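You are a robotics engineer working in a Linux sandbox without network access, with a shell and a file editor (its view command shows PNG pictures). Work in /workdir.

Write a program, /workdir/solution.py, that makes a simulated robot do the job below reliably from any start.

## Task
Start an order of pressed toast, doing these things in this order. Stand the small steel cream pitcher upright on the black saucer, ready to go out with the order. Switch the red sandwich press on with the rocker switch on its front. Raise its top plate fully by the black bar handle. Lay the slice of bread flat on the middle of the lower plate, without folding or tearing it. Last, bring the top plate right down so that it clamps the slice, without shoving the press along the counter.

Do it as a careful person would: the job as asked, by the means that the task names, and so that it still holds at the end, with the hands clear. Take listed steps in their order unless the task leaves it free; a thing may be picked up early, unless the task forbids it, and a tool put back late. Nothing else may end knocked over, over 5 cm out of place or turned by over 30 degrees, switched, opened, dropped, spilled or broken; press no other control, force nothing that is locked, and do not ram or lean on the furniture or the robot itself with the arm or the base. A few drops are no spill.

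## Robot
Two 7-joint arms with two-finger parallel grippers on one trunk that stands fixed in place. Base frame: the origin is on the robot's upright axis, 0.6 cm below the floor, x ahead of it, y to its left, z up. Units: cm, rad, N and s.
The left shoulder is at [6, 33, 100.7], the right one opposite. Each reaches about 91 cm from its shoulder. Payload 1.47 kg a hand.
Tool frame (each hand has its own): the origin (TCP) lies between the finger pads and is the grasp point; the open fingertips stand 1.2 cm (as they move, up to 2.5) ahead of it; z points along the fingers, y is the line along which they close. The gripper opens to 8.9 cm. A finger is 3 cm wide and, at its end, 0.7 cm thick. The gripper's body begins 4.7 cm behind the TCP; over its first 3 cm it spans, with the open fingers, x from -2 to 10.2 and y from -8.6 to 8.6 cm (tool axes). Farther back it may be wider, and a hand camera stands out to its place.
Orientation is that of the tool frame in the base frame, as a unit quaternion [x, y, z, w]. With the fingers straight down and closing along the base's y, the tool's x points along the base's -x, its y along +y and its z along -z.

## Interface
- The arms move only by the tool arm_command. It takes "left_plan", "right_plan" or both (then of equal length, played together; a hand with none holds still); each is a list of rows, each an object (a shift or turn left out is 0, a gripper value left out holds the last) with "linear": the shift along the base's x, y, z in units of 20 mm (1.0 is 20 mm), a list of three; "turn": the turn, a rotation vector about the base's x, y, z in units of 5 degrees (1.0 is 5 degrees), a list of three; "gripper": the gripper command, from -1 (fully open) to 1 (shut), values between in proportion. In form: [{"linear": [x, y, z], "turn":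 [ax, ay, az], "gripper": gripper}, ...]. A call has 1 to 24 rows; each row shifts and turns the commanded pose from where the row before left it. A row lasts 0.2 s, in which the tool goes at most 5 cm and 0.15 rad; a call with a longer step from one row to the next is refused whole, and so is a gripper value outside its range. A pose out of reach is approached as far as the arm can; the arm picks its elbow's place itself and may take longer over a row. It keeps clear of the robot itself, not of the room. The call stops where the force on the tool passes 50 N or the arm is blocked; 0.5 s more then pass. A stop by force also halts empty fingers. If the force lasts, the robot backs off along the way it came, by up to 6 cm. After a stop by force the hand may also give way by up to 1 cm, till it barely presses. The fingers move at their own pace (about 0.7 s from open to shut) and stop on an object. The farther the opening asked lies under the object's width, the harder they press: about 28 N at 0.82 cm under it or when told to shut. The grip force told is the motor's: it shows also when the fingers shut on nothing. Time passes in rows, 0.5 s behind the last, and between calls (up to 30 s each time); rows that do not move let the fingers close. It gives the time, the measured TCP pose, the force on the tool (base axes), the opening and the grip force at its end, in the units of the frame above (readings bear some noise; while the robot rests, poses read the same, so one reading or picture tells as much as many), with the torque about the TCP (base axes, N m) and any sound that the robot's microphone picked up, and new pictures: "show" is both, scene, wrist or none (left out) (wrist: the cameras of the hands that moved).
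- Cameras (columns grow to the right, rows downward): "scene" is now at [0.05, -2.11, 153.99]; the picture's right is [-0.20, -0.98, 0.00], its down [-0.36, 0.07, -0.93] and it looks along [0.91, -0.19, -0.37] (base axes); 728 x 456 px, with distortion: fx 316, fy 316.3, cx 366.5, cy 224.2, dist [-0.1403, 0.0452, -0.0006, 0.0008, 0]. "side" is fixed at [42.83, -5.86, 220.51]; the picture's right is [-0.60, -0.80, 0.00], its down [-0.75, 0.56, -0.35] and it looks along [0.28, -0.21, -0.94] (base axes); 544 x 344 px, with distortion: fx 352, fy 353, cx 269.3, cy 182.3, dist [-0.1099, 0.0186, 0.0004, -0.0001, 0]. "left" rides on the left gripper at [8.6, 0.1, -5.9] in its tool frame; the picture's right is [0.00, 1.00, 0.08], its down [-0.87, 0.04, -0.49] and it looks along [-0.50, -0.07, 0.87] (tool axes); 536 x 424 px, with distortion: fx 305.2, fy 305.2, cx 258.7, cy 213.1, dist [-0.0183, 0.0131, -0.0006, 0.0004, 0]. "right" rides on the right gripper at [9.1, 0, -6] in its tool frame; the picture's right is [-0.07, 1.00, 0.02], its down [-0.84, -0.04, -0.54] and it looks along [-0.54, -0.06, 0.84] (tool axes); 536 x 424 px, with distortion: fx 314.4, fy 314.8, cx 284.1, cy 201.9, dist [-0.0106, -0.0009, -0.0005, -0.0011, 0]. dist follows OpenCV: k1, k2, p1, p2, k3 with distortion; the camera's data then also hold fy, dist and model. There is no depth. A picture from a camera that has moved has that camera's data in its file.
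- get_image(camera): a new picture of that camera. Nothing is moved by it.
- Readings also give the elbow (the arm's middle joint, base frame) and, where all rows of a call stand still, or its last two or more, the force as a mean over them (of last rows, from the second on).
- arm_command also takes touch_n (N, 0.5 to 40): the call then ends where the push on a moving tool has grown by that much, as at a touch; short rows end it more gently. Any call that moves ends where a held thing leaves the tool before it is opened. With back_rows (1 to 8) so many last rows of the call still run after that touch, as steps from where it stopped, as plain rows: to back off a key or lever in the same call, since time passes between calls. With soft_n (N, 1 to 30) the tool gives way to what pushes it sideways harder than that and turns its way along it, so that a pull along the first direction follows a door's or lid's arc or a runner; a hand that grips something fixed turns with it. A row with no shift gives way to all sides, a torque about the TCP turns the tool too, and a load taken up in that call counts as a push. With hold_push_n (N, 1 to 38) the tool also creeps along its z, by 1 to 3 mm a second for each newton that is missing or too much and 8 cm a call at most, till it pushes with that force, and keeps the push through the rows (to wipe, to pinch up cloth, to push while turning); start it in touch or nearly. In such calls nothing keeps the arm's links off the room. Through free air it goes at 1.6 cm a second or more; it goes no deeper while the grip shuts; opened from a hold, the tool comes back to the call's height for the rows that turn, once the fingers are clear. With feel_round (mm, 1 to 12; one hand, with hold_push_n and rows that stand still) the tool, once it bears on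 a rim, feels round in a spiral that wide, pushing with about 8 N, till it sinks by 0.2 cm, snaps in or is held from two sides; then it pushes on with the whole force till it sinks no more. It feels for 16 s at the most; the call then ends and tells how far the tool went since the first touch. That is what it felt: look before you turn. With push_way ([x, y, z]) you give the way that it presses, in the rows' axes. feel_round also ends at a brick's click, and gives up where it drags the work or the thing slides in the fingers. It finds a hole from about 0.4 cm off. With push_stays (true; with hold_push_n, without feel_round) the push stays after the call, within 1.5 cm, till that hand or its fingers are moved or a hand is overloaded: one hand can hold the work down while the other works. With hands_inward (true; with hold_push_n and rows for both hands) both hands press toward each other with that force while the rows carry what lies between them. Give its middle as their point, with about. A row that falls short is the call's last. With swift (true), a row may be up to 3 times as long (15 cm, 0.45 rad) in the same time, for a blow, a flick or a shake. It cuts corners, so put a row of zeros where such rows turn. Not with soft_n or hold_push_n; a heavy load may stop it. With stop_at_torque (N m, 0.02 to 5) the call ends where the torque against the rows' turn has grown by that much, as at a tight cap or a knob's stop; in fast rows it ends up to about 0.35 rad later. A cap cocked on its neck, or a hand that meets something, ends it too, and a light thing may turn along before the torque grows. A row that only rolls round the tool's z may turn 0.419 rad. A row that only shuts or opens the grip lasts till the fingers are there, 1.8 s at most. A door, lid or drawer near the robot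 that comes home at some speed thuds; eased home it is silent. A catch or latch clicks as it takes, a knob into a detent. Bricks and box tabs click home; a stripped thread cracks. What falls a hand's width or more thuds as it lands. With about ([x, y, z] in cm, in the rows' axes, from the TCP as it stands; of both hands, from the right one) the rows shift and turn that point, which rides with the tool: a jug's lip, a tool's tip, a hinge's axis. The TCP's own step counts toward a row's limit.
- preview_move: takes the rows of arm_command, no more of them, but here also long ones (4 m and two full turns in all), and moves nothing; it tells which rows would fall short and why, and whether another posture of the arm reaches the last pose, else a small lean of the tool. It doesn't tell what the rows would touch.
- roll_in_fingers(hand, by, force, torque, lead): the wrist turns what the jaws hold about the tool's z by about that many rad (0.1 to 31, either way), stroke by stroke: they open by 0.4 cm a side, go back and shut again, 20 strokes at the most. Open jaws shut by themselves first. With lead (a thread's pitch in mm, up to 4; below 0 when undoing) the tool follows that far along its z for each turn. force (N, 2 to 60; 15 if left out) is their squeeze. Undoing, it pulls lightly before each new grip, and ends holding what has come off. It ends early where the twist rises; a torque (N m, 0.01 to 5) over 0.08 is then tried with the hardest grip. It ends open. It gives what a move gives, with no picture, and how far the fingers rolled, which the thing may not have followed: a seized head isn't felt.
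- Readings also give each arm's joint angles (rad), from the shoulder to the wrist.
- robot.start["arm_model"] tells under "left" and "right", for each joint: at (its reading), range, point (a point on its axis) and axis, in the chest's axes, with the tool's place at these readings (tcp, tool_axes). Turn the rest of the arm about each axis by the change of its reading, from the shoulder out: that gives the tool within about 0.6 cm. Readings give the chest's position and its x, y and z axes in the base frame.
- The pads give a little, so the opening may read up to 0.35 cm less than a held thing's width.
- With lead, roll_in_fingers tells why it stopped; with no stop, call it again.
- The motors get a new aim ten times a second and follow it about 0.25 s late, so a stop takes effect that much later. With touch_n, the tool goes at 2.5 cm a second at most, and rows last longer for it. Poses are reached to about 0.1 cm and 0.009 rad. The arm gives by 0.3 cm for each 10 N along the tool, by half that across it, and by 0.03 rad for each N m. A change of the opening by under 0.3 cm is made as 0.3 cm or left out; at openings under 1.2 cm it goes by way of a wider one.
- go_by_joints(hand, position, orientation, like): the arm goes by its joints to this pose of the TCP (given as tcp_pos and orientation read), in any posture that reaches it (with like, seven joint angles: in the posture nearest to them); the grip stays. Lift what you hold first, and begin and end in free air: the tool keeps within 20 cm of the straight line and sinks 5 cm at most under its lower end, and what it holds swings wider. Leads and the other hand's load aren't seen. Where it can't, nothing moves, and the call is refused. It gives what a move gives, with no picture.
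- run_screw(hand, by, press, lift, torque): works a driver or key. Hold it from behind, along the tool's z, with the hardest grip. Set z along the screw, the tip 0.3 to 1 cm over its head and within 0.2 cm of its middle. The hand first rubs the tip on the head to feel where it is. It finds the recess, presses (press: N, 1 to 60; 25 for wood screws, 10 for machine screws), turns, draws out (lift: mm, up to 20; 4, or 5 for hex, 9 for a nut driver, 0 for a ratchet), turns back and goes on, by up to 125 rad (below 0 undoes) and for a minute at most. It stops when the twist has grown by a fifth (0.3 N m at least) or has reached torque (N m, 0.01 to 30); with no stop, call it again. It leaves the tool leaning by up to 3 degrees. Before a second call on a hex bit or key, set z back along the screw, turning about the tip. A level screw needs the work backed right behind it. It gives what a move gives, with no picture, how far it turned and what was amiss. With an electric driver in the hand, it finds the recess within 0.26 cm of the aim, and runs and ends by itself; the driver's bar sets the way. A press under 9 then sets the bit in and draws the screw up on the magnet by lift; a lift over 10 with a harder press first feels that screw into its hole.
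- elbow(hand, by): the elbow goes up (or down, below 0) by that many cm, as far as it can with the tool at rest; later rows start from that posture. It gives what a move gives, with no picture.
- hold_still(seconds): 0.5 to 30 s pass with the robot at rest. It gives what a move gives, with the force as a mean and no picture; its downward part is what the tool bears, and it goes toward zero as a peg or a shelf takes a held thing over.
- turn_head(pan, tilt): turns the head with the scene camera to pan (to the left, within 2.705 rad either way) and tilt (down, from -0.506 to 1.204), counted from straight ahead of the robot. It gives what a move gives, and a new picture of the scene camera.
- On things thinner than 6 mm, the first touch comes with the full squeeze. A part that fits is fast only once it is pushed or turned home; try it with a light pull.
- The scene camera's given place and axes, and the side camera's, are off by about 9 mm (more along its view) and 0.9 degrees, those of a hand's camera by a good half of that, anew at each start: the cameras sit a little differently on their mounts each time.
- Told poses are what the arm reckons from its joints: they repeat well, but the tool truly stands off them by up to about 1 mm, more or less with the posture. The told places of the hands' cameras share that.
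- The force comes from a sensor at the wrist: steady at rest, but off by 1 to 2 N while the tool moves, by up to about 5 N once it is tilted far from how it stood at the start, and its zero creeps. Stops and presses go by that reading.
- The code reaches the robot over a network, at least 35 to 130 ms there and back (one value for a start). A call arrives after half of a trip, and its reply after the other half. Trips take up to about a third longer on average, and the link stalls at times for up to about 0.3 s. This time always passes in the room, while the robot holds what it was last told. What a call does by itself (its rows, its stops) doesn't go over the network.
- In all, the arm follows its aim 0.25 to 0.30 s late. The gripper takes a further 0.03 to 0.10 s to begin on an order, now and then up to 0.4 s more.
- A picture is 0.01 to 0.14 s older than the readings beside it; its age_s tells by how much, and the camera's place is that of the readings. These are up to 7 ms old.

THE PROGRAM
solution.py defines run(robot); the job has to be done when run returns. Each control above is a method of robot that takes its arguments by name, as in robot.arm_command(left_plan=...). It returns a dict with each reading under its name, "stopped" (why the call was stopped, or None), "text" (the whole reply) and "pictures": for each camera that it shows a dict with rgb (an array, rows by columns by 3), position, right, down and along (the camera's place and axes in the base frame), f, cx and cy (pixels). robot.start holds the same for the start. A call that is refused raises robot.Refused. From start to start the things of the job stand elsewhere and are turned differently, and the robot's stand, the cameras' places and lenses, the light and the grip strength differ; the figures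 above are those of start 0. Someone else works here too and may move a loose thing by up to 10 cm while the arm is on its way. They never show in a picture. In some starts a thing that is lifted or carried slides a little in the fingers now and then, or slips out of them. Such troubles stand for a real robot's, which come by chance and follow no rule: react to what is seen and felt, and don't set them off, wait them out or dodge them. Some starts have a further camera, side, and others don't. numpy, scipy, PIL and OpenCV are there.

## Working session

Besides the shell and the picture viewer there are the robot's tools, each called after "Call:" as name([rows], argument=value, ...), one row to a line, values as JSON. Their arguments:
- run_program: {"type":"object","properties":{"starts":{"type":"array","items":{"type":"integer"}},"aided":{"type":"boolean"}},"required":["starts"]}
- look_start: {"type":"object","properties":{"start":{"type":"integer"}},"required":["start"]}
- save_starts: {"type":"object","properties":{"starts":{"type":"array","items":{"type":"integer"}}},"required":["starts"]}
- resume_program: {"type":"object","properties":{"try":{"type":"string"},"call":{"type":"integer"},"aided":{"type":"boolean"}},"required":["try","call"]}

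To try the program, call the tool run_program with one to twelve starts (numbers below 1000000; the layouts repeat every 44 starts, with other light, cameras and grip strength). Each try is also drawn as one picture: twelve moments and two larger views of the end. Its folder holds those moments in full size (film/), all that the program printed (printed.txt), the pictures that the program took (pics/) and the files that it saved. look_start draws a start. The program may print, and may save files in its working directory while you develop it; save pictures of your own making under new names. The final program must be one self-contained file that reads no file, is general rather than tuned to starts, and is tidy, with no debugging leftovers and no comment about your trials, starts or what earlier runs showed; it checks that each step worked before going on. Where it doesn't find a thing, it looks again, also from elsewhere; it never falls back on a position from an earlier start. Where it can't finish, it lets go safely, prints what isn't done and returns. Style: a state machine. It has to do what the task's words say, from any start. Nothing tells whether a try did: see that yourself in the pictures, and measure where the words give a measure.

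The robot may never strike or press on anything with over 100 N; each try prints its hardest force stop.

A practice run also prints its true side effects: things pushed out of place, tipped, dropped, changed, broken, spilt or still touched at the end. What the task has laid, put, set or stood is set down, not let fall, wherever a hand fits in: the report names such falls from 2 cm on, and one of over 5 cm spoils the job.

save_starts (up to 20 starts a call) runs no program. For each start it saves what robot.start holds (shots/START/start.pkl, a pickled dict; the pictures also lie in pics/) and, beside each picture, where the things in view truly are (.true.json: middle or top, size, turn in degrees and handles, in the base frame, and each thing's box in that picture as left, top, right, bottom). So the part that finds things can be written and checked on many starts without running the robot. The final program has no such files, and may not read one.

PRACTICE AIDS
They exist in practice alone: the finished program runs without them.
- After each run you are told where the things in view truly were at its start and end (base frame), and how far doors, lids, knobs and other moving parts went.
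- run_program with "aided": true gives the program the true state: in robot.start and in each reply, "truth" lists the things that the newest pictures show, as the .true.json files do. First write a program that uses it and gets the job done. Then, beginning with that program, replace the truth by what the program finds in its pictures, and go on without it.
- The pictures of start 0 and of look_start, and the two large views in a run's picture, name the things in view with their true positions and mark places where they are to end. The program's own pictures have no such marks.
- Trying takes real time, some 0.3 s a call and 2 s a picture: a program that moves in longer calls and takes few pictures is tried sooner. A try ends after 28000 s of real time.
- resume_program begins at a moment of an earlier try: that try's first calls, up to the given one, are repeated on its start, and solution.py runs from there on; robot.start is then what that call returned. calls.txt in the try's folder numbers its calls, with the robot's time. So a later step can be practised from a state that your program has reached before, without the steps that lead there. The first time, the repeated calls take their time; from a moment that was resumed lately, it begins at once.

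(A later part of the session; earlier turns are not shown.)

```bash
cd /workdir && cat src/h_job.py
```

```text
# ---------------------------------------------------------------- the job

HAND_CAMERA = np.array([8.8, 0.0, -6.0])
SHUT_TIPS = np.array([(x, y, lead(0) - 0.1) for x in (-1.4, 1.4) for y in (-0.6, 0.6)])
PITCHER_FREE, PITCHER_HELD, CARRIED = 8.5, 5.2, SAUCER_HEIGHT + 2.1
BAR_FREE, BAR_CAGED, BAR_HELD = 4.2, 2.7, 1.8
BREAD_PUSHED, BREAD_FREE, BREAD_HELD, BREAD_LOOSE = 4.5, 4.0, 0.92, 2.2
OVERHANG, SLICE_SEEN = 3.7, 0.72
HELD_ABOVE, STRETCHED_ABOVE = 60.0, 92.0
BAR_SIDES, BAR_REACH = (0, -6.5, 6.5), 92.0
GIVE_IN_PULL = 0.55


def by_lower_tip(tip, heading, pitch, roll, opening):
    """The pose of a hand on its side whose lower finger has the end of its pad at that point."""
    axes = tool_frame(heading, pitch, roll)
    return tip - axes @ (0, np.sign(roll) * opening / 2, lead(opening)), axes


def by_bar(press, side, low, high, roll, skew, short, angle):
    """The pose of a hand that has one finger under the bar and one over it. Near the top it bears
    down a little, since a press that is lifted off its feet swings round."""
    axes = tool_frame(press.yaw, low + (high - low) * angle / FULLY_RAISED, roll) @ turn((0, 1, 0), skew)
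    return (press.world(swung(BAR + (0, side, 0), angle)) - np.interp(angle, (45, HELD_ABOVE), (0.5, short)) * axes[:, 2]
            - np.interp(angle, (HELD_ABOVE, STRETCHED_ABOVE), (0, 0.4)) * UP), axes


def in_sight(eye, target, solids):
    line = target + np.linspace(0.1, 1, 20)[:, None] * (eye - target)
    return all(solid(line).min() > 0.4 for solid in solids)


def apart(a, b):
    return float(np.linalg.norm((a.at - b.at)[:2]))


def around(place, far, step):
    return place.at + grid((-far, far), (-far, far), step)


class Job:
    """The state machine. A check state looks at how a step stands, and names either the state that
    works at it or the next step's check. After the work, done or given up, the same check comes again."""

    STEPS = ("the pitcher is not on the saucer", "the press is not switched on", "the top plate was not raised",
             "the slice is not on the lower plate", "the top plate is not down on the slice")
    PATIENCE = 10

    def __init__(self, robot):
        self.body = Body(robot)
        self.eyes = Eyes(self.body)
        self.kitchen = Kitchen()
        self.gaze = np.array(robot.start["head pan, tilt"])
        self.visits = collections.Counter()
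        self.done = 0

    def run(self):
        checks = {self.align: self.survey, self.feel_counter: self.align, self.move_pitcher: self.check_pitcher,
                  self.shift_press: self.check_raised, self.draw_press: self.check_raised,
                  self.raise_plate: self.check_raised, self.slide_to_edge: self.check_slice,
                  self.lay_slice: self.check_slice, self.centre_slice: self.check_slice,
                  self.lower_plate: self.check_lowered}
        state = self.survey
        state = resumed(self) or state #DBG
        while state and self.visits[state] < self.PATIENCE:
            self.visits[state] += 1
            entered(self,state) #DBG
            state = self.attempt(state, checks.get(state, state))
            if D.get('tr',0)>=4: return #DBG
        if self.body.busy:
            self.attempt(self.stand_back, None)
        if state:
            print("Not done: " + "; ".join(self.STEPS[self.done:]) + ".")
        else:
            print("Done: the pitcher is on the saucer, and the press is on and shut on the slice.")

    def attempt(self, state, otherwise):
        """Runs a state, and gives the next one."""
        try:
            return state()
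        except (Trouble, self.body.robot.Refused) as trouble:
            print(f"{state.__name__}: {trouble}")
            troubled() #DBG
            return otherwise

    def stand_back(self):
        self.body.park(self.kitchen.solids())

    # ------------------------------------------------------------ looking

    def overview(self):
        """Pictures from the head, with the arms out of the way: straight at the work first, then round it."""
        if self.body.busy:
            self.stand_back()
        for aside in ((0, 0), (0.35, 0), (-0.35, 0), (0, 0.3)):
            there = np.abs(self.gaze + aside - self.body.now["head pan, tilt"]).max() < 0.03
            yield self.eyes.head(None if there else self.gaze + aside)

    def see_press(self):
        """Looks round for the press and the counter's edge; gives the picture that shows them."""
        for view in self.overview():
            press, counter = find_press(view)
            found('press',press); found('counter',counter); print('   merit',press_merit(view, press)) #DBG
            if press_merit(view, press) > 0.2 and counter.score > 0.4:
                self.kitchen.press, self.kitchen.counter = press, counter
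                return view
        raise Trouble("the press is not to be seen")

    def seek(self, name, find, enough):
        for view in self.overview():
            place = find(view)
            found(name,place) #DBG
            if place.score > enough:
                return place
        raise Trouble(f"the {name} is not to be seen")

    def look_at(self, target, distance, hands=HANDS):
        """A picture from a hand's camera, from well above the target."""
        ways = []
        for aside, down, farther in itertools.product(range(-90, 91, 15), (80, 70, 60, 50), (0, 5)):
            heading = self.kitchen.counter.yaw + aside
            axes = tool_frame(heading, down - 22)
            eye = target - (distance + farther) * tool_frame(heading, down)[:, 2]
            ways.append((abs(aside) / 200 + abs(down - 72) / 30 + farther / 30, [(eye - axes @ HAND_CAMERA, axes)], None))
            ways[-1]=(*ways[-1][:2],(aside,down)) #DBG
        return self.eyes.hand(self.body.choose(ways, [(OPEN, self.kitchen.solids(), ())], hands)[0])

    def beside_press(self, depth, along, step):
        """Spots on the counter: so far in from its edge, and so far to the left of the press."""
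        counter = self.kitchen.counter
        return counter.world(grid(depth, counter.local(self.kitchen.press.world(PLATE))[1] + np.array(along), step))

    def find_obstacles(self, view):
        kitchen = self.kitchen
        kettle = locate(view, kettle_shape, self.beside_press((30, 52), (20, 70), 1.5), 1.2)
        kitchen.kettle = find_dial(view, kettle, kitchen.counter)
        bowl = locate(view, bowl_shape, self.beside_press((3, 35), (-55, -18), 1), 0.8)
        kitchen.bowl = bowl if bowl.score > 0.4 else None
        found('kettle',kitchen.kettle); found('bowl',bowl) #DBG

    def find_saucer(self, view, spots=None):
        spots = self.beside_press((2, 42), (15, 75), 1.2) if spots is None else spots
        spots[:, 2] = self.kitchen.height
        return locate(view, saucer_shape, spots, 0.8)

    def find_pitcher(self, view, spots=None):
        """The pitcher stands on the counter or, somewhat higher, on the saucer."""
        spots = self.beside_press((2, 45), (12, 70), 0.7) if spots is None else spots
        on_saucer = np.linalg.norm((spots - self.kitchen.saucer.at)[:, :2], axis=1) < 6
        spots[:, 2] = self.kitchen.height + SAUCER_FLOOR * on_saucer
        pitcher = locate(view, pitcher_shape, spots, 0.5)
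        pitcher.yaw, pitcher.clarity = find_ear(view, pitcher)
        pitcher.axes = turn(UP, pitcher.yaw)
        return pitcher

    def find_bread(self, view, spots=None):
        """The slice lies on the counter or on the lower plate."""
        spots = self.beside_press((-1, 40), (-15, 65), 1.1) if spots is None else spots
        spots[:, 2] = self.kitchen.height + PLATE[2] * self.over_plate(spots)
        places = candidates(view, bread_shape, spots, 0.7, np.arange(0, 180, 22.5), (3, 3, 0, 15))
        return max((measure_bread(view, measure_bread(view, place)) if place.score > 0.25 else place for place in places),
                   key=lambda place: place.score)

    def over_plate(self, points):
        return (np.abs(self.kitchen.press.local(points) - PLATE)[..., :2] < (11, 15)).all(-1)

    def find_press_again(self, view, raised):
        press = self.kitchen.press
        return locate(view, plate_shape if raised else press_shape, around(press, 12, 1.2), 1,
                      press.yaw + np.arange(-24, 25, 6), (3, 3, 0, 10))

    def measure_press(self, height_known=True):
        view = self.look_at(self.kitchen.press.world((-17, 0, 10)), 32)
        press = self.find_press_again(view, self.kitchen.raised)
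        if not height_known:
            press = range_press(view, press)
        found('press',press) #DBG
        if press.score < 0.45:
            raise Trouble("the hand's camera does not find the press")
        return press

    def see_plate(self):
        """Tells from the head whether the top plate lies shut, stands balanced or leans on its stop."""
        for view in self.overview():
            top = view.read(view.red, self.kitchen.press.world(grid((-20, -6), (-10, 11), 2) + 12 * UP))
            shut = np.mean(top > 0.6) > 0.45
            press = self.find_press_again(view, not shut)
            fits = {0.0: press.score} if shut else {
                angle: refine(view, lambda v, p: press_shape(v, p, angle)[1:], press, 1.5, (0.5, 0.5, 0.3, 0)).score
                for angle in (BALANCED, FULLY_RAISED)}
            print('   plate %.2f %.2f'%(np.mean(top > 0.6),press.score),np.array(list(fits.values()))) #DBG
            if max(fits.values()) > 0.27:
                self.kitchen.raised = max(fits, key=fits.get)
                return
        raise Trouble("the top plate is neither up nor down")

    # ------------------------------------------------------------ states

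    def survey(self):
        """Finds the press and the room round it, and takes the arms out of the head's view.
        If the press could only be guessed at behind an arm, this is done anew."""
        kitchen = self.kitchen
        try:
            view = self.see_press()
        except Trouble:
            view = next(self.overview())
            kitchen.press, kitchen.counter = guess_press(view)
        self.find_obstacles(view)
        kitchen.saucer = self.find_saucer(view)
        sights = np.vstack([self.beside_press((0, 61), (-35, 56), 30), self.raised_bar()])
        for hand in HANDS:
            self.body.settle(hand, kitchen.solids(), view.at, sights)
        sight = self.beside_press((20, 21), (12, 13), 1)[0] - view.at
        self.gaze = np.array([np.arctan2(sight[1], sight[0]), np.arcsin(-unit(sight)[2]) - 0.1])
        return self.align if kitchen.press.score else self.survey

    def align(self):
        """Measures the press with a hand's camera, and corrects the head's camera by it."""
        kitchen, eyes = self.kitchen, self.eyes
        eyes.as_seen = eyes.as_it_is
        view = self.see_press()
        self.find_obstacles(view)
        seen, press = kitchen.press, self.measure_press(height_known=False)
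        if apart(press, seen) > 5:
            seen = refine(view, press_shape, press, 3, (2, 2, 2, 3))
            if seen.score < 0.3:
                raise Trouble("the cameras disagree about the press")
        eyes.as_seen, eyes.as_it_is, kitchen.press = seen, press, press
        eyes.correct(view)
        kitchen.counter = find_counter(view, press)
        self.find_obstacles(view)
        kitchen.saucer = self.find_saucer(view)
        kitchen.pitcher, kitchen.bread = self.find_pitcher(view), self.find_bread(view)
        return self.feel_counter

    def feel_counter(self):
        """Touches the counter's top and its front edge, at a free spot near the slice."""
        kitchen, body, counter = self.kitchen, self.body, self.kitchen.counter
        slice_x, slice_y, _ = counter.local(kitchen.bread.at)
        inward, ways = counter.axes[:, 0], []
        for along, aside, pitch, roll in itertools.product(range(-36, 37, 6), (-30, 0, 30), (50, 65), (90, -90)):
            if np.hypot(along, slice_x - 3.5) > 12:
                axes = tool_frame(counter.yaw + aside, pitch, roll)
                tips = SHUT_TIPS @ axes.T
                foremost = (tips @ inward).max() * inward + tips[:, 2].min() * UP
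                poses = [(counter.world((x, slice_y + along, z)) - foremost, axes)
                         for x, z in ((1, 8), (3.5, 1.2), (-3, 1.2), (-3, -1.6), (-3, 8))]
                ways.append((abs(along) / 40 + abs(aside) / 100, poses, None))
                ways[-1]=(*ways[-1][:2],(along,aside,pitch)) #DBG
        hand, poses, _ = body.choose(ways, [(0, kitchen.solids(), ())] * 5)
        try:
            body.move(hand, poses[1:2], step=2)
            top = self.touch(hand, -UP, 2.4)
            body.move(hand, poses[1:4], step=1.5)
            edge = self.touch(hand, inward, 6)
            body.move(hand, poses[3:4])
        finally:
            body.glide(hand, poses[4:])
        rise = top[2] - kitchen.height
        print('   felt',top[2],rise,counter.local(edge)) #DBG
        if rise > 0.7:
            raise Trouble("something lay under the fingers")
        counter.at = counter.world((counter.local(edge)[0], 0, rise))
        kitchen.press = Place(kitchen.press.at + rise * UP, kitchen.press.yaw)
        return self.check_pitcher

    def touch(self, hand, way, far, step=0.17):
        """Goes that way with shut fingers till they touch; gives their leading corner."""
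        body = self.body
        if not body.glide(hand, body.shifted(hand, far * way), step=step, touch_n=2.5):
            raise Trouble("the fingers touched nothing")
        position, axes = body.pose(hand)
        tips = position + SHUT_TIPS @ axes.T
        return tips[(tips @ way).argmax()]

    def check_pitcher(self):
        """Measures saucer and pitcher from above; the pitcher has to stand upright in the saucer's middle."""
        kitchen = self.kitchen
        if min(kitchen.saucer.score, kitchen.pitcher.score) < 0.35:
            kitchen.saucer = self.seek("saucer", self.find_saucer, 0.35)
            kitchen.pitcher = self.seek("pitcher", self.find_pitcher, 0.35)
        middle = (kitchen.saucer.at + kitchen.pitcher.at) / 2
        view = self.look_at(middle + 5 * UP, 24 + apart(kitchen.saucer, kitchen.pitcher) / 3)
        kitchen.saucer = self.find_saucer(view, around(kitchen.saucer, 11, 0.8))
        kitchen.pitcher = self.find_pitcher(view, around(kitchen.pitcher, 11, 0.5))
        kettle = find_dial(view, kitchen.kettle, kitchen.counter)
        if kettle.clarity > 0.75:
            kitchen.kettle = kettle
        found('saucer',kitchen.saucer); found('pitcher',kitchen.pitcher); print('   dial',kettle,kettle.clarity) #DBG
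        if min(kitchen.saucer.score, kitchen.pitcher.score) < 0.35:
            raise Trouble("the hand's camera does not find both pitcher and saucer")
        if apart(kitchen.saucer, kitchen.pitcher) > 1.6:
            return self.move_pitcher
        self.done = 1
        return self.switch_on

    def pitcher_ways(self):
        """Ways to take the pitcher beside its ear, draw it out along the press and stand it on the saucer."""
< truncated lines 299-481 >
...(0, -15, 15, -35, 35), (0.5, 1.4))
        stretched = itertools.product(sides, (20,), (-15, -8, -2), (90, -90), range(-48, 49, 6), (1.9, 2.3))
        for style in itertools.chain(easy, stretched):
            side, low, high, _, skew, short = style
            grasp = functools.partial(by_bar, self.kitchen.press, *style)
            poses = [grasp(angle) for angle in angles]
            before, after = [(position - 6 * axes[:, 2], axes) for position, axes in (poses[0], poses[-1])]
            ways.append(((low - high + abs(skew) + 3 * abs(side)) / 100 + 2 * short, [before, *poses, after], grasp))
        return ways, ([(BAR_FREE, solids(), ()), (BAR_FREE, solids(), ("bar",))]
                      + [(BAR_CAGED, solids(max(a, b)), ("bar",)) for a, b in zip(angles, angles[1:])]
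                      + [(BAR_FREE, solids(end), ("bar",))])

    @contextlib.contextmanager
    def holding_bar(self, end, sides=BAR_SIDES):
        """Takes the bar in a grasp that can bring the top plate to that angle; afterwards lets go and draws back."""
        body = self.body
        hand, poses, grasp = body.choose(*self.bar_ways(end, sides))
        try:
            body.move(hand, poses[1:2], step=0.5, touch_n=6)
            body.grip(hand, BAR_HELD)
            self.check_hold(hand, 1.95, 2.7)
            yield hand, grasp
        finally:
            body.grip(hand, BAR_FREE)
            body.glide(hand, body.shifted(hand, -6 * body.aim[hand][1][:, 2]), step=1.2)

    def bar_angle(self, hand, grasp):
        return min(np.arange(0, 100.5, 0.5), key=lambda angle: np.linalg.norm(grasp(angle)[0] - self.body.aim[hand][0]))

    def swing(self, hand, grasp, end):
        """Low down the plate's weight keeps the bar on the lower finger, and the grip is loose; higher up the
        bar is held, and pressed lightly toward the hinge so that the press stays on its feet."""
        body = self.body
        now = self.bar_angle(hand, grasp)
        stops = np.unique(np.clip((0, HELD_ABOVE, STRETCHED_ABOVE, FULLY_RAISED), *sorted((now, end))))[::1 if now < end else -1]
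        for a, b in zip(stops, stops[1:]):
            body.grip(hand, BAR_HELD if max(a, b) > HELD_ABOVE else BAR_CAGED)
            push = {}
            if HELD_ABOVE < max(a, b) <= STRETCHED_ABOVE:
                self.check_hold(hand, 1.95, 2.7)
                push = {"hold_push_n": 1.5, "push_way": [0, 0, -1]}
            body.move(hand, map(grasp, np.linspace(a, b, int(abs(b - a) / 2.5) + 2)[1:]), **push)
            peek(self,hand,'arc'); print('   arc',a,b,D['T'].get('sandwich press plate',{}).get('now'),body.force(hand)@self.kitchen.press.axes,body.aim[hand][0]-grasp(b)[0]) #DBG

    def swing_plate(self, end):
        """Swings the top plate to that angle. Should that fail where the plate would fall,
        it is eased down before letting go."""
        with self.holding_bar(end) as (hand, grasp):
            try:
                self.swing(hand, grasp, end)
            except Trouble:
                now = self.bar_angle(hand, grasp)
                if min(now, end) < BALANCED + 8:
                    self.body.grip(hand, BAR_CAGED)
                    self.body.glide(hand, map(grasp, np.linspace(now, RESTING, int(now / 2.5) + 2)), touch_n=15)
                raise
        self.kitchen.raised = FULLY_RAISED * (end > BALANCED)

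    def raise_plate(self):
        """Past its balance the plate leans back onto its stop, should the arm not reach all the way with ease."""
        self.swing_plate(min(98, 96 - 2 * self.overreach(0)))
        return self.check_raised

    def check_slice(self):
        """Measures the slice from above; it has to lie spread out in the middle of the lower plate."""
        kitchen = self.kitchen
        if kitchen.bread.score < SLICE_SEEN:
            kitchen.bread = self.seek("slice", self.find_bread, SLICE_SEEN)
        view = self.look_at(kitchen.bread.at, 26)
        if self.over_plate(kitchen.bread.at):
            press = self.find_press_again(view, True)
            found('press',press) #DBG
            kitchen.press = press if press.score > 0.55 else self.measure_press()
        bread = kitchen.bread = self.find_bread(view, around(kitchen.bread, 11, 0.9))
        found('slice',bread) #DBG
        if bread.score < SLICE_SEEN:
            raise Trouble("the hand's camera does not find the slice")
        if not self.over_plate(bread.at):
            return self.lay_slice if self.overhangs(bread) else self.slide_to_edge
        if apart(bread, Place(kitchen.press.world(PLATE))) > 1.6:
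            return self.centre_slice
        if bread.half.min() < 4.3:
            raise Trouble("the slice does not lie spread out")
        self.done = 4
        return self.lower_plate

    def overhangs(self, bread):
        """Whether the slice lies square to the counter's edge, and far enough over it to be pinched."""
        counter = self.kitchen.counter
        return (abs(wrap(bread.yaw - counter.yaw, 90)) < 12
                and bread.half.mean() - counter.local(bread.at)[0] > OVERHANG - 0.5
                and bool(self.body.plan(*self.carry_ways(bread))))

    def slide(self, goals, forward):
        """Slides the slice to one of these (cost, place) with two fingertips resting on it that far ahead of its middle."""
        kitchen, body, bread = self.kitchen, self.body, self.kitchen.bread
        solids, ways = kitchen.solids(), []

        def poses_for(start, goal, heading, pitch):
            spin = turn(UP, wrap(start.yaw - goal.yaw, 180))
            axes = tool_frame(heading, pitch)
            offset = forward + (BREAD_THICKNESS - 0.35 + 1.2 * cos(pitch)) * UP - lead(BREAD_PUSHED) * axes[:, 2]
            first, last = (start.at + spin @ offset, spin @ axes), (goal.at + offset, axes)
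            return [(first[0] - 12 * first[1][:, 2], first[1]), first, last, (last[0] - 12 * axes[:, 2], axes)]

        for (cost, goal), aside, pitch in itertools.product(goals, range(-180, 180, 30), (90, 75, 60)):
            style = goal, kitchen.counter.yaw + aside, pitch
            ways.append((cost + (90 - pitch) / 20 + abs(sin(aside)), poses_for(bread, *style), style))
        hand, _, style = body.choose(ways, [(BREAD_PUSHED, solids, ("counter", "press"))] * 4)
        seen = self.find_bread(self.eyes.hand(hand), around(bread, 5, 0.8))
        found('slice',seen) #DBG
        if seen.score < SLICE_SEEN or apart(seen, bread) > 2.5 or abs(wrap(seen.yaw - bread.yaw, 90)) > 20:
            raise Trouble("the slice is not where it was")
        poses = poses_for(Place(seen.at, bread.yaw + wrap(seen.yaw - bread.yaw, 90)), *style)
        try:
            body.move(hand, [poses[0], (poses[1][0] + 1.5 * UP, poses[1][1])], step=2.5)
            body.glide(hand, poses[1:2], step=0.4, touch_n=5)
            body.move(hand, poses[2:3], step=1, swing=0.1)
            print('   slid',body.force(hand)) #DBG
        finally:
            body.glide(hand, body.shifted(hand, UP) + body.shifted(hand, poses[3][0] - poses[2][0]), step=2.5)
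        kitchen.bread = self.find_bread(self.eyes.hand(hand), around(style[0], 5, 0.8))
        found('slice',kitchen.bread) #DBG
        if kitchen.bread.score < SLICE_SEEN or apart(kitchen.bread, style[0]) > 1.5:
            raise Trouble("the slice did not follow the fingers")

    def gap_round(self, crust):
        """How near these points of the slice come to the things on the counter."""
        solids = self.kitchen.solids()
        return min(solids[name](crust).min() for name in ("press", "saucer", "kettle"))

    def carry_ways(self, bread):
        """Ways to pinch the slice where it overhangs the edge and to lay it on the plate, and their stages."""
        kitchen, counter = self.kitchen, self.kitchen.counter
        along = counter.local(bread.at)[1]
        half = bread.half[int(abs(wrap(bread.yaw - counter.yaw, 180)) > 45)]
        solids, crust, ways = kitchen.solids(), bread.world(slab(UP, bread.half, 1.5)), []
        room = next(far for far in range(8) if far == 7 or self.gap_round(crust + (far + 2) * counter.axes[:, 0]) < 0)
        styles = itertools.product(range(-45, 46, 15), (20, 28), (90, -90), range(-75, 76, 15), {room, min(room, 3)})
        for aside, pitch, roll, turned, inward in styles:
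            heading, laying = counter.yaw + aside, kitchen.press.yaw + turned
            ahead, onward = level(heading), level(laying)
            under, scooped = (0.1 + OVERHANG * sin(pitch)) * UP, 5.6 * sin(pitch) * (UP + 0.2 * ahead)
            tip = counter.world((-0.25 - 1.5 * abs(sin(aside)), along - 2.5 * sin(aside), 0))
            inside = tip + inward * counter.axes[:, 0]
            middle = (bread.at - tip) @ turn(UP, heading) + (0.1, 0, 0)
            free = middle[0] + half * (1 + 0.3 * abs(sin(2 * aside)))
            far_edge = kitchen.press.world(PLATE) - turn(UP, laying) @ middle + free * onward

            def lowered(slope, opening=BREAD_HELD, shift=0):
                return by_lower_tip(far_edge + free * (sin(slope) * UP - cos(slope) * onward) + shift,
                                    laying, np.interp(slope, (6, 68), (39, 55)), roll, opening)

            poses = [by_lower_tip(tip - 4 * ahead + 8 * UP, heading, 35, roll, BREAD_FREE),
                     by_lower_tip(tip - 4.5 * ahead - under, heading, pitch, roll, BREAD_FREE),
                     by_lower_tip(tip - under, heading, pitch, roll, BREAD_FREE),
                     by_lower_tip(tip + scooped, heading, pitch, roll, BREAD_FREE),
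                     by_lower_tip(tip + scooped, heading, pitch, roll, BREAD_HELD),
                     by_lower_tip(inside + 4 * UP, heading, 36, roll, BREAD_HELD),
                     by_lower_tip(inside + (free + 1.5) * UP + 5.5 * ahead, heading, 56, roll, BREAD_HELD),
                     by_lower_tip(inside + (free + 8) * UP + 8 * counter.axes[:, 0], heading, 56, roll, BREAD_HELD),
                     lowered(68, shift=2.5 * UP), lowered(68), lowered(48), lowered(27), lowered(6),
                     lowered(6, BREAD_LOOSE), lowered(6, BREAD_LOOSE, -3.5 * onward),
                     lowered(6, BREAD_LOOSE, 8 * UP - 6.5 * onward)]
            ways.append(((aside / 25) ** 2 + (pitch - 20) / 12 + abs(turned - aside) / 150 - inward / 5, poses, None))
            ways[-1]=(*ways[-1][:2],(aside,pitch,roll,turned,inward)) #DBG
        return ways, ([(BREAD_FREE, solids, ("counter",))] * 4 + [(BREAD_HELD, solids, ("counter", "press"))] * 9
                      + [(BREAD_LOOSE, solids, ("press",))] * 3)

    def slide_to_edge(self):
        """The slice is too limp to be taken across; it is slid partly over the edge, to be taken by its faces."""
        kitchen, counter = self.kitchen, self.kitchen.counter
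        bread, goals = kitchen.bread, []
        for along, side in itertools.product((0, -3, 3, -6, 6), (0, 1)):
            spot = counter.world((bread.half[side] - OVERHANG, counter.local(bread.at)[1] + along, 0))
            goal = Place(spot, counter.yaw + 90 * side)
            goal.half, spin = bread.half, wrap(goal.yaw - bread.yaw, 180)
            passed = [Place(bread.at + part * (spot - bread.at), bread.yaw + part * spin) for part in np.linspace(0.2, 1, 9)]
            crusts = np.array([place.world(slab(UP, bread.half, 1.5)) for place in passed])
            if abs(spin) < 60:
                goals.append((abs(along) / 20 + abs(spin) / 60 + 2 * np.exp(-self.gap_round(crusts)), goal))
        planned = ((cost + plan[0], goal) for cost, goal in sorted(goals, key=lambda g: g[0])
                   for plan in self.body.plan(*self.carry_ways(goal))[:1])
        self.slide(list(itertools.islice(planned, 3)), 1.0 * counter.axes[:, 0])
        return self.lay_slice

    def lay_slice(self):
        """Scoops the overhang up till it lies flat on the lower finger and pinches it, pushes the slice back
        from the edge, lifts it till it hangs, lands its far edge on the plate and lowers the rest."""
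        kitchen, body = self.kitchen, self.body
        hand, poses, _ = body.choose(*self.carry_ways(kitchen.bread))
        seen = self.find_bread(self.eyes.hand(hand), around(kitchen.bread, 4, 0.8))
        found('slice',seen) #DBG
        if seen.score < SLICE_SEEN or apart(seen, kitchen.bread) > 1.5:
            raise Trouble("the slice is not where it was")
        self.pinch(hand, poses[:5])
        for k, step in zip(range(5, 9), (1, 1, 2, 2)):
            stopped = body.glide(hand, [poses[k]], step=step, swing=0.07 * step)
            if k==6: peek(self,hand,'up') #DBG
            if stopped or body.squeeze(hand) < 0.3:
                self.put_slice_down(hand, poses[k - 1:4:-1] + [(poses[5][0] - 2.2 * UP, poses[5][1])])
                body.give_up(stopped or "the slice is not between the fingers")
        self.put_slice_down(hand, poses[9:13])
        kitchen.bread.at = kitchen.press.world(PLATE)
        return self.check_slice

    def pinch(self, hand, poses):
        """Takes the overhang between the fingers, a little tighter each time till it is held."""
        body, (above, before, under, scooped, shut) = self.body, poses
        try:
            body.move(hand, [before], step=1.5)
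            body.glide(hand, [under], step=0.5, touch_n=4)
            body.move(hand, [(under[0] + 2 * UP, under[1]), scooped], step=0.6)
        except Trouble:
            body.glide(hand, [before, above], step=1)
            raise
        for opening in BREAD_HELD - np.array([0, 0.12, 0.24]):
            body.glide(hand, [shut], opening=BREAD_LOOSE)
            body.grip(hand, opening)
            body.grip(hand, opening)
            peek(self,hand,'shut') #DBG
            if body.squeeze(hand) > 1.4:
                return

    def put_slice_down(self, hand, poses):
        """Goes down through these poses, opens the upper finger, and draws the lower one out from under the slice."""
        body = self.body
        for pose in poses:
            if body.glide(hand, [pose], step=0.8):
                body.glide(hand, [pose], step=0.8, touch_n=5)
        _, closing, ahead = body.aim[hand][1].T
        back, upper = -level(bearing(ahead)), np.sign(closing[2]) * closing
        body.glide(hand, body.shifted(hand, (BREAD_LOOSE - BREAD_HELD) / 2 * upper), opening=BREAD_LOOSE)
        body.glide(hand, body.shifted(hand, 3.5 * back), step=0.6)
        body.glide(hand, body.shifted(hand, 3 * back + 8 * UP), step=2)

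    def centre_slice(self):
        self.slide([(0, Place(self.kitchen.press.world(PLATE), self.kitchen.bread.yaw))], np.zeros(3))
        return self.check_slice

    def lower_plate(self):
        self.swing_plate(RESTING)
        return self.check_lowered

    def check_lowered(self):
        self.see_plate()
        if self.kitchen.raised:
            self.kitchen.press = self.measure_press()
            return self.lower_plate
        self.done = 5
        return None


def run(robot):
    Job(robot).run()
```

```bash
cd /workdir && sed -n 297,482p src/h_job.py
```

```text
    def pitcher_ways(self):
        """Ways to take the pitcher beside its ear, draw it out along the press and stand it on the saucer."""
        kitchen, pitcher, saucer, ways = self.kitchen, self.kitchen.pitcher, self.kitchen.saucer, []
        lift = (kitchen.height + CARRIED - pitcher.at[2]) * UP
        out = lift - min(apart(pitcher, saucer) / 4, 6) * kitchen.press.axes[:, 0]
        for aside, pitch, height in itertools.product(range(-90, 91, 6), range(30, 91, 7), (6.6, 7.4, 8.2, 9.0)):
            axes = tool_frame(kitchen.counter.yaw + aside, pitch)
            start, end = pitcher.at + height * UP, saucer.at + (height + SAUCER_FLOOR) * UP
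            back = (10 - height) * UP - 5 * axes[:, 2]
            stops = (start + back, start, start + lift, start + out, saucer.at + (height + CARRIED) * UP, end, end + back)
            ear = abs(level(pitcher.yaw) @ axes[:, 1])
            cost = abs(pitch - 45) / 100 + 3 * ear ** 12 + (height - 6.6) ** 2 / 2
            ways.append((cost, [(stop, axes) for stop in stops], None))
            ways[-1]=(*ways[-1][:2],(aside,pitch,height)) #DBG
        solids, others = kitchen.solids(), kitchen.solids(without=("pitcher", "ear"))
        return ways, ([(PITCHER_FREE, solids, ()), (PITCHER_FREE, solids, ("pitcher",))]
                      + [(2 * PITCHER_RIM, others, ())] * 4 + [(PITCHER_FREE, others, ())])

    def move_pitcher(self):
        """Carries the pitcher low over the counter, and sets it down by touch."""
        kitchen, body, pitcher = self.kitchen, self.body, self.kitchen.pitcher
        hand, (above, at, raised, out, over, _, _), _ = body.choose(*self.pitcher_ways())
        seen = self.find_pitcher(self.eyes.hand(hand), around(pitcher, 3, 0.4))
        found('pitcher',seen) #DBG
        if seen.score < 0.3 or apart(seen, pitcher) > 0.9:
            raise Trouble("the pitcher is not where it was")
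        if abs(wrap(seen.yaw - pitcher.yaw)) > 15 and seen.clarity > pitcher.clarity:
            kitchen.pitcher = seen
            return self.move_pitcher
        if body.glide(hand, [at], step=0.5, touch_n=5):
            body.glide(hand, [above])
            body.give_up("the hand met something on the way to the pitcher")
        body.grip(hand, PITCHER_HELD)
        try:
            self.check_hold(hand, 5.8, 7.8)
            body.move(hand, [raised, out, over], step=1.2)
            self.check_hold(hand, 5.8, 7.8)
            if not self.land_on_saucer(hand, above[0] - at[0]):
                body.move(hand, [over, out, raised], step=1.2)
                raise Trouble("the saucer is not where it was")
        except Trouble:
            self.set_down(hand)
            raise
        finally:
            pitcher.at = np.r_[body.pose(hand)[0][:2], kitchen.height + SAUCER_FLOOR]
            body.grip(hand, PITCHER_FREE)
            body.glide(hand, body.shifted(hand, above[0] - at[0]), step=1.2)
        return self.check_pitcher

    def set_down(self, hand):
        """Lowers the pitcher, if it is still held, till it stands; gives how far that was."""
        body, height = self.body, self.body.pose(hand)[0][2]
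        if body.opening(hand) > 5.8:
            body.glide(hand, body.shifted(hand, -(CARRIED + 0.5) * UP), step=0.2, touch_n=3)
        return height - body.pose(hand)[0][2]

    def land_on_saucer(self, hand, back):
        """Follows the saucer if it shows elsewhere, and sets the pitcher down; tells whether it stands on the saucer."""
        kitchen, body, saucer = self.kitchen, self.body, self.kitchen.saucer
        view = self.eyes.hand(hand, empty=False)
        view.hide(saucer.at + (CARRIED + np.array([2.5, 5, 7.5]))[:, None] * UP, [4.2] * 3)
        seen = self.find_saucer(view, around(saucer, 11, 0.8))
        found('saucer',seen) #DBG
        there = seen.score > 0.15 and apart(seen, saucer) < 1.0
        if seen.score > 0.3 and not there:
            kitchen.saucer, shift = seen, seen.at - saucer.at
            poses = [body.shifted(hand, way)[0] for way in (shift, shift - CARRIED * UP, shift - CARRIED * UP + back)]
            if not body.can_go(hand, poses, [(PITCHER_FREE, kitchen.solids(without=("pitcher", "ear")), ())] * 4):
                return False
            body.move(hand, poses[:1], step=1.2)
        sunk=self.set_down(hand); print('   sunk',round(sunk-(CARRIED - SAUCER_FLOOR),2)) #DBG
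        return sunk < CARRIED - SAUCER_FLOOR / 2 or there #DBG
        return self.set_down(hand) < CARRIED - SAUCER_FLOOR / 2 or there

    def check_hold(self, hand, least, most):
        if not least < self.body.opening(hand) < most:
            raise Trouble("the fingers do not hold what they should")

    def reach_to_push(self, spots, heading, sink=0.0, watched=None):
        """Readies the corner of a fingertip to push the press toward that heading, if it can at the first
        of these spots and with the watched one in its camera's sight; gives the hand and its poses."""
        press, solids, ways = self.kitchen.press, self.kitchen.solids(), []
        inward = level(heading)
        screens = [solids[name] for name in ("bar", "right stay", "left stay", "top plate")]
        screens.append(drum(press.world(ROCKER), 0.8, 0, 2))
        for spot, aside, pitch, roll in itertools.product(spots, range(-60, 61, 10), range(5, 61, 5), range(-120, 121, 15)):
            axes = tool_frame(heading + aside, pitch, roll)
            tips = SHUT_TIPS @ axes.T
            second, first = np.argsort(tips @ inward)[-2:]
            touching = press.world(spot) - tips[first]
            away = touching - inward - 7 * axes[:, 2]
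            if (tips[first] - tips[second]) @ inward > 0.3:
                blind = watched is not None and not in_sight(away + axes @ HAND_CAMERA, press.world(watched), screens)
                poses = [(away, axes), (touching - inward, axes), (touching + 0.2 * inward - sink * UP, axes)]
                ways.append((np.linalg.norm(spot - spots[0]) + blind, poses, None))
                ways[-1]=(*ways[-1][:2],(aside,pitch,roll)) #DBG
        return self.body.choose(ways, [(0, solids, ())] + [(0, solids, ("press", "top plate"))] * 2)[:2]

    def switch_on(self):
        """Pushes the rocker's lower half, and again a little lower or higher, till it clicks or the lamp is seen lit."""
        press = self.kitchen.press = self.measure_press()
        hand, (away, near, _) = self.reach_to_push([ROCKER], press.yaw, 0.3, LAMP)
        for higher in (0, -0.2, 0.25):
            try:
                clicked = self.push_rocker(hand, near[0] + higher * UP, near[1])
            finally:
                self.body.glide(hand, [away])
            if lamp_is_lit(self.eyes.hand(hand), press) or clicked:
                self.done = 2
                return self.check_raised
        self.body.give_up("the rocker does not go over")

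    def push_rocker(self, hand, position, axes):
        """Pushes in and down, the way the rocker turns, and tells whether it clicked.
        Pushed straight in, a stiff one would shove the press."""
        body, inward = self.body, self.kitchen.press.axes[:, 0]
        body.move(hand, [(position, axes)], step=0.5, touch_n=5)
        self.touch(hand, inward, 1.9, 0.1)
        if (body.pose(hand)[0] - position) @ inward < 0.35:
            body.give_up("the hand met something short of the rocker")
        for _ in range(4):
            if not body.heard("click"):
                body.glide(hand, body.shifted(hand, 0.2 * (inward - UP)), step=0.15)
                print('   pushed',round(.2*_+.2,1),body.force(hand)@self.kitchen.press.axes,(body.pose(hand)[0]-position)@self.kitchen.press.axes) #DBG
        clicked = body.heard("click")
        body.glide(hand, [(np.r_[position[:2], body.pose(hand)[0][2]], axes)])
        return clicked

    def check_raised(self):
        kitchen = self.kitchen
        self.see_plate()
        kitchen.press = self.measure_press()
        print('   headroom',kitchen.headroom().round(1),'overreach',self.overreach(0).round(1)) #DBG
        if not kitchen.raised and kitchen.headroom() < 2.5 and self.visits[self.shift_press] < 3:
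            kitchen.counter.at = find_tray(self.look_at(kitchen.counter.world((38, 8, 0)), 40), kitchen.counter)
            print('   headroom',kitchen.headroom().round(1),'knob',kitchen.counter.local(D['T'].get('oat ring knob',{}).get('pivot',UP))) #DBG
            if kitchen.headroom() < 0.1:
                return self.shift_press
        if not kitchen.raised and self.overreach(0) > 0.25 and self.visits[self.draw_press] < 2:
            return self.draw_press
        if kitchen.raised < FULLY_RAISED:
            return self.raise_plate
        self.done = 3
        return self.check_slice

    def shift_press(self):
        """Where the top plate would strike the dispenser, the press's back is first eased aside by the little
        that frees it. Under that load the hand lags behind its aim, so it goes by its readings."""
        body, press = self.body, self.kitchen.press
        left, far = press.axes[:, 1], min(0.4 - self.kitchen.headroom(), 2.5) / 1.2
        hand, (away, near, _) = self.reach_to_push(RIGHT_FLANK, press.yaw + 90)
        try:
            body.move(hand, [near], step=0.5, touch_n=5)
            self.touch(hand, left, 2.2)
            touched = body.pose(hand)[0]
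            while (body.pose(hand)[0] - touched) @ left < far:
                if np.linalg.norm(body.force(hand)) > 30:
                    raise Trouble("the press does not give")
                body.move(hand, body.shifted(hand, 0.2 * left), lag=3.5)
                print('   ease',far,(body.pose(hand)[0]-touched)@press.axes,body.force(hand)@press.axes) #DBG
        finally:
            body.glide(hand, [near, away], step=1.5)
        return self.check_raised

    def raised_bar(self):
        return self.kitchen.press.world(swung(BAR + xyz(0, BAR_SIDES, 0), FULLY_RAISED))

    def overreach(self, nearer):
        """By how much the raised bar would be beyond both hands' reach, were the press that much nearer."""
        bar = self.raised_bar() - nearer * self.kitchen.press.axes[:, 0]
        return min(np.linalg.norm(bar - arm.shoulder, axis=1).min() for arm in self.body.arms.values()) - BAR_REACH

    def draw_press(self):
        """Where the bar could not be fetched down again, the press is first drawn nearer by the little that is lacking."""
        body, nearer = self.body, min(np.arange(0.3, 3.1, 0.1), key=lambda nearer: abs(self.overreach(nearer)))
        pull = -(nearer + GIVE_IN_PULL) * self.kitchen.press.axes[:, 0]
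        with self.holding_bar(0, sides=(0,)) as (hand, _):
            body.move(hand, body.shifted(hand, pull), step=0.2, touch_n=30)
            print('   drawn',nearer,body.force(hand)) #DBG
        return self.check_raised

    def bar_ways(self, end, sides=BAR_SIDES):
        """Ways to take the bar and to bring the top plate to that angle, and their stages."""
        solids, angles, ways = self.kitchen.solids, np.linspace(self.kitchen.raised, end, 5), []
        easy = itertools.product(sides, (20, 35, 50), (-15, 0, 10, 25, 40), (90, -90), (0, -15, 15, -35, 35), (0.5, 1.4))
        stretched = itertools.product(sides, (20,), (-15, -8, -2), (90, -90), range(-48, 49, 6), (1.9, 2.3))
```

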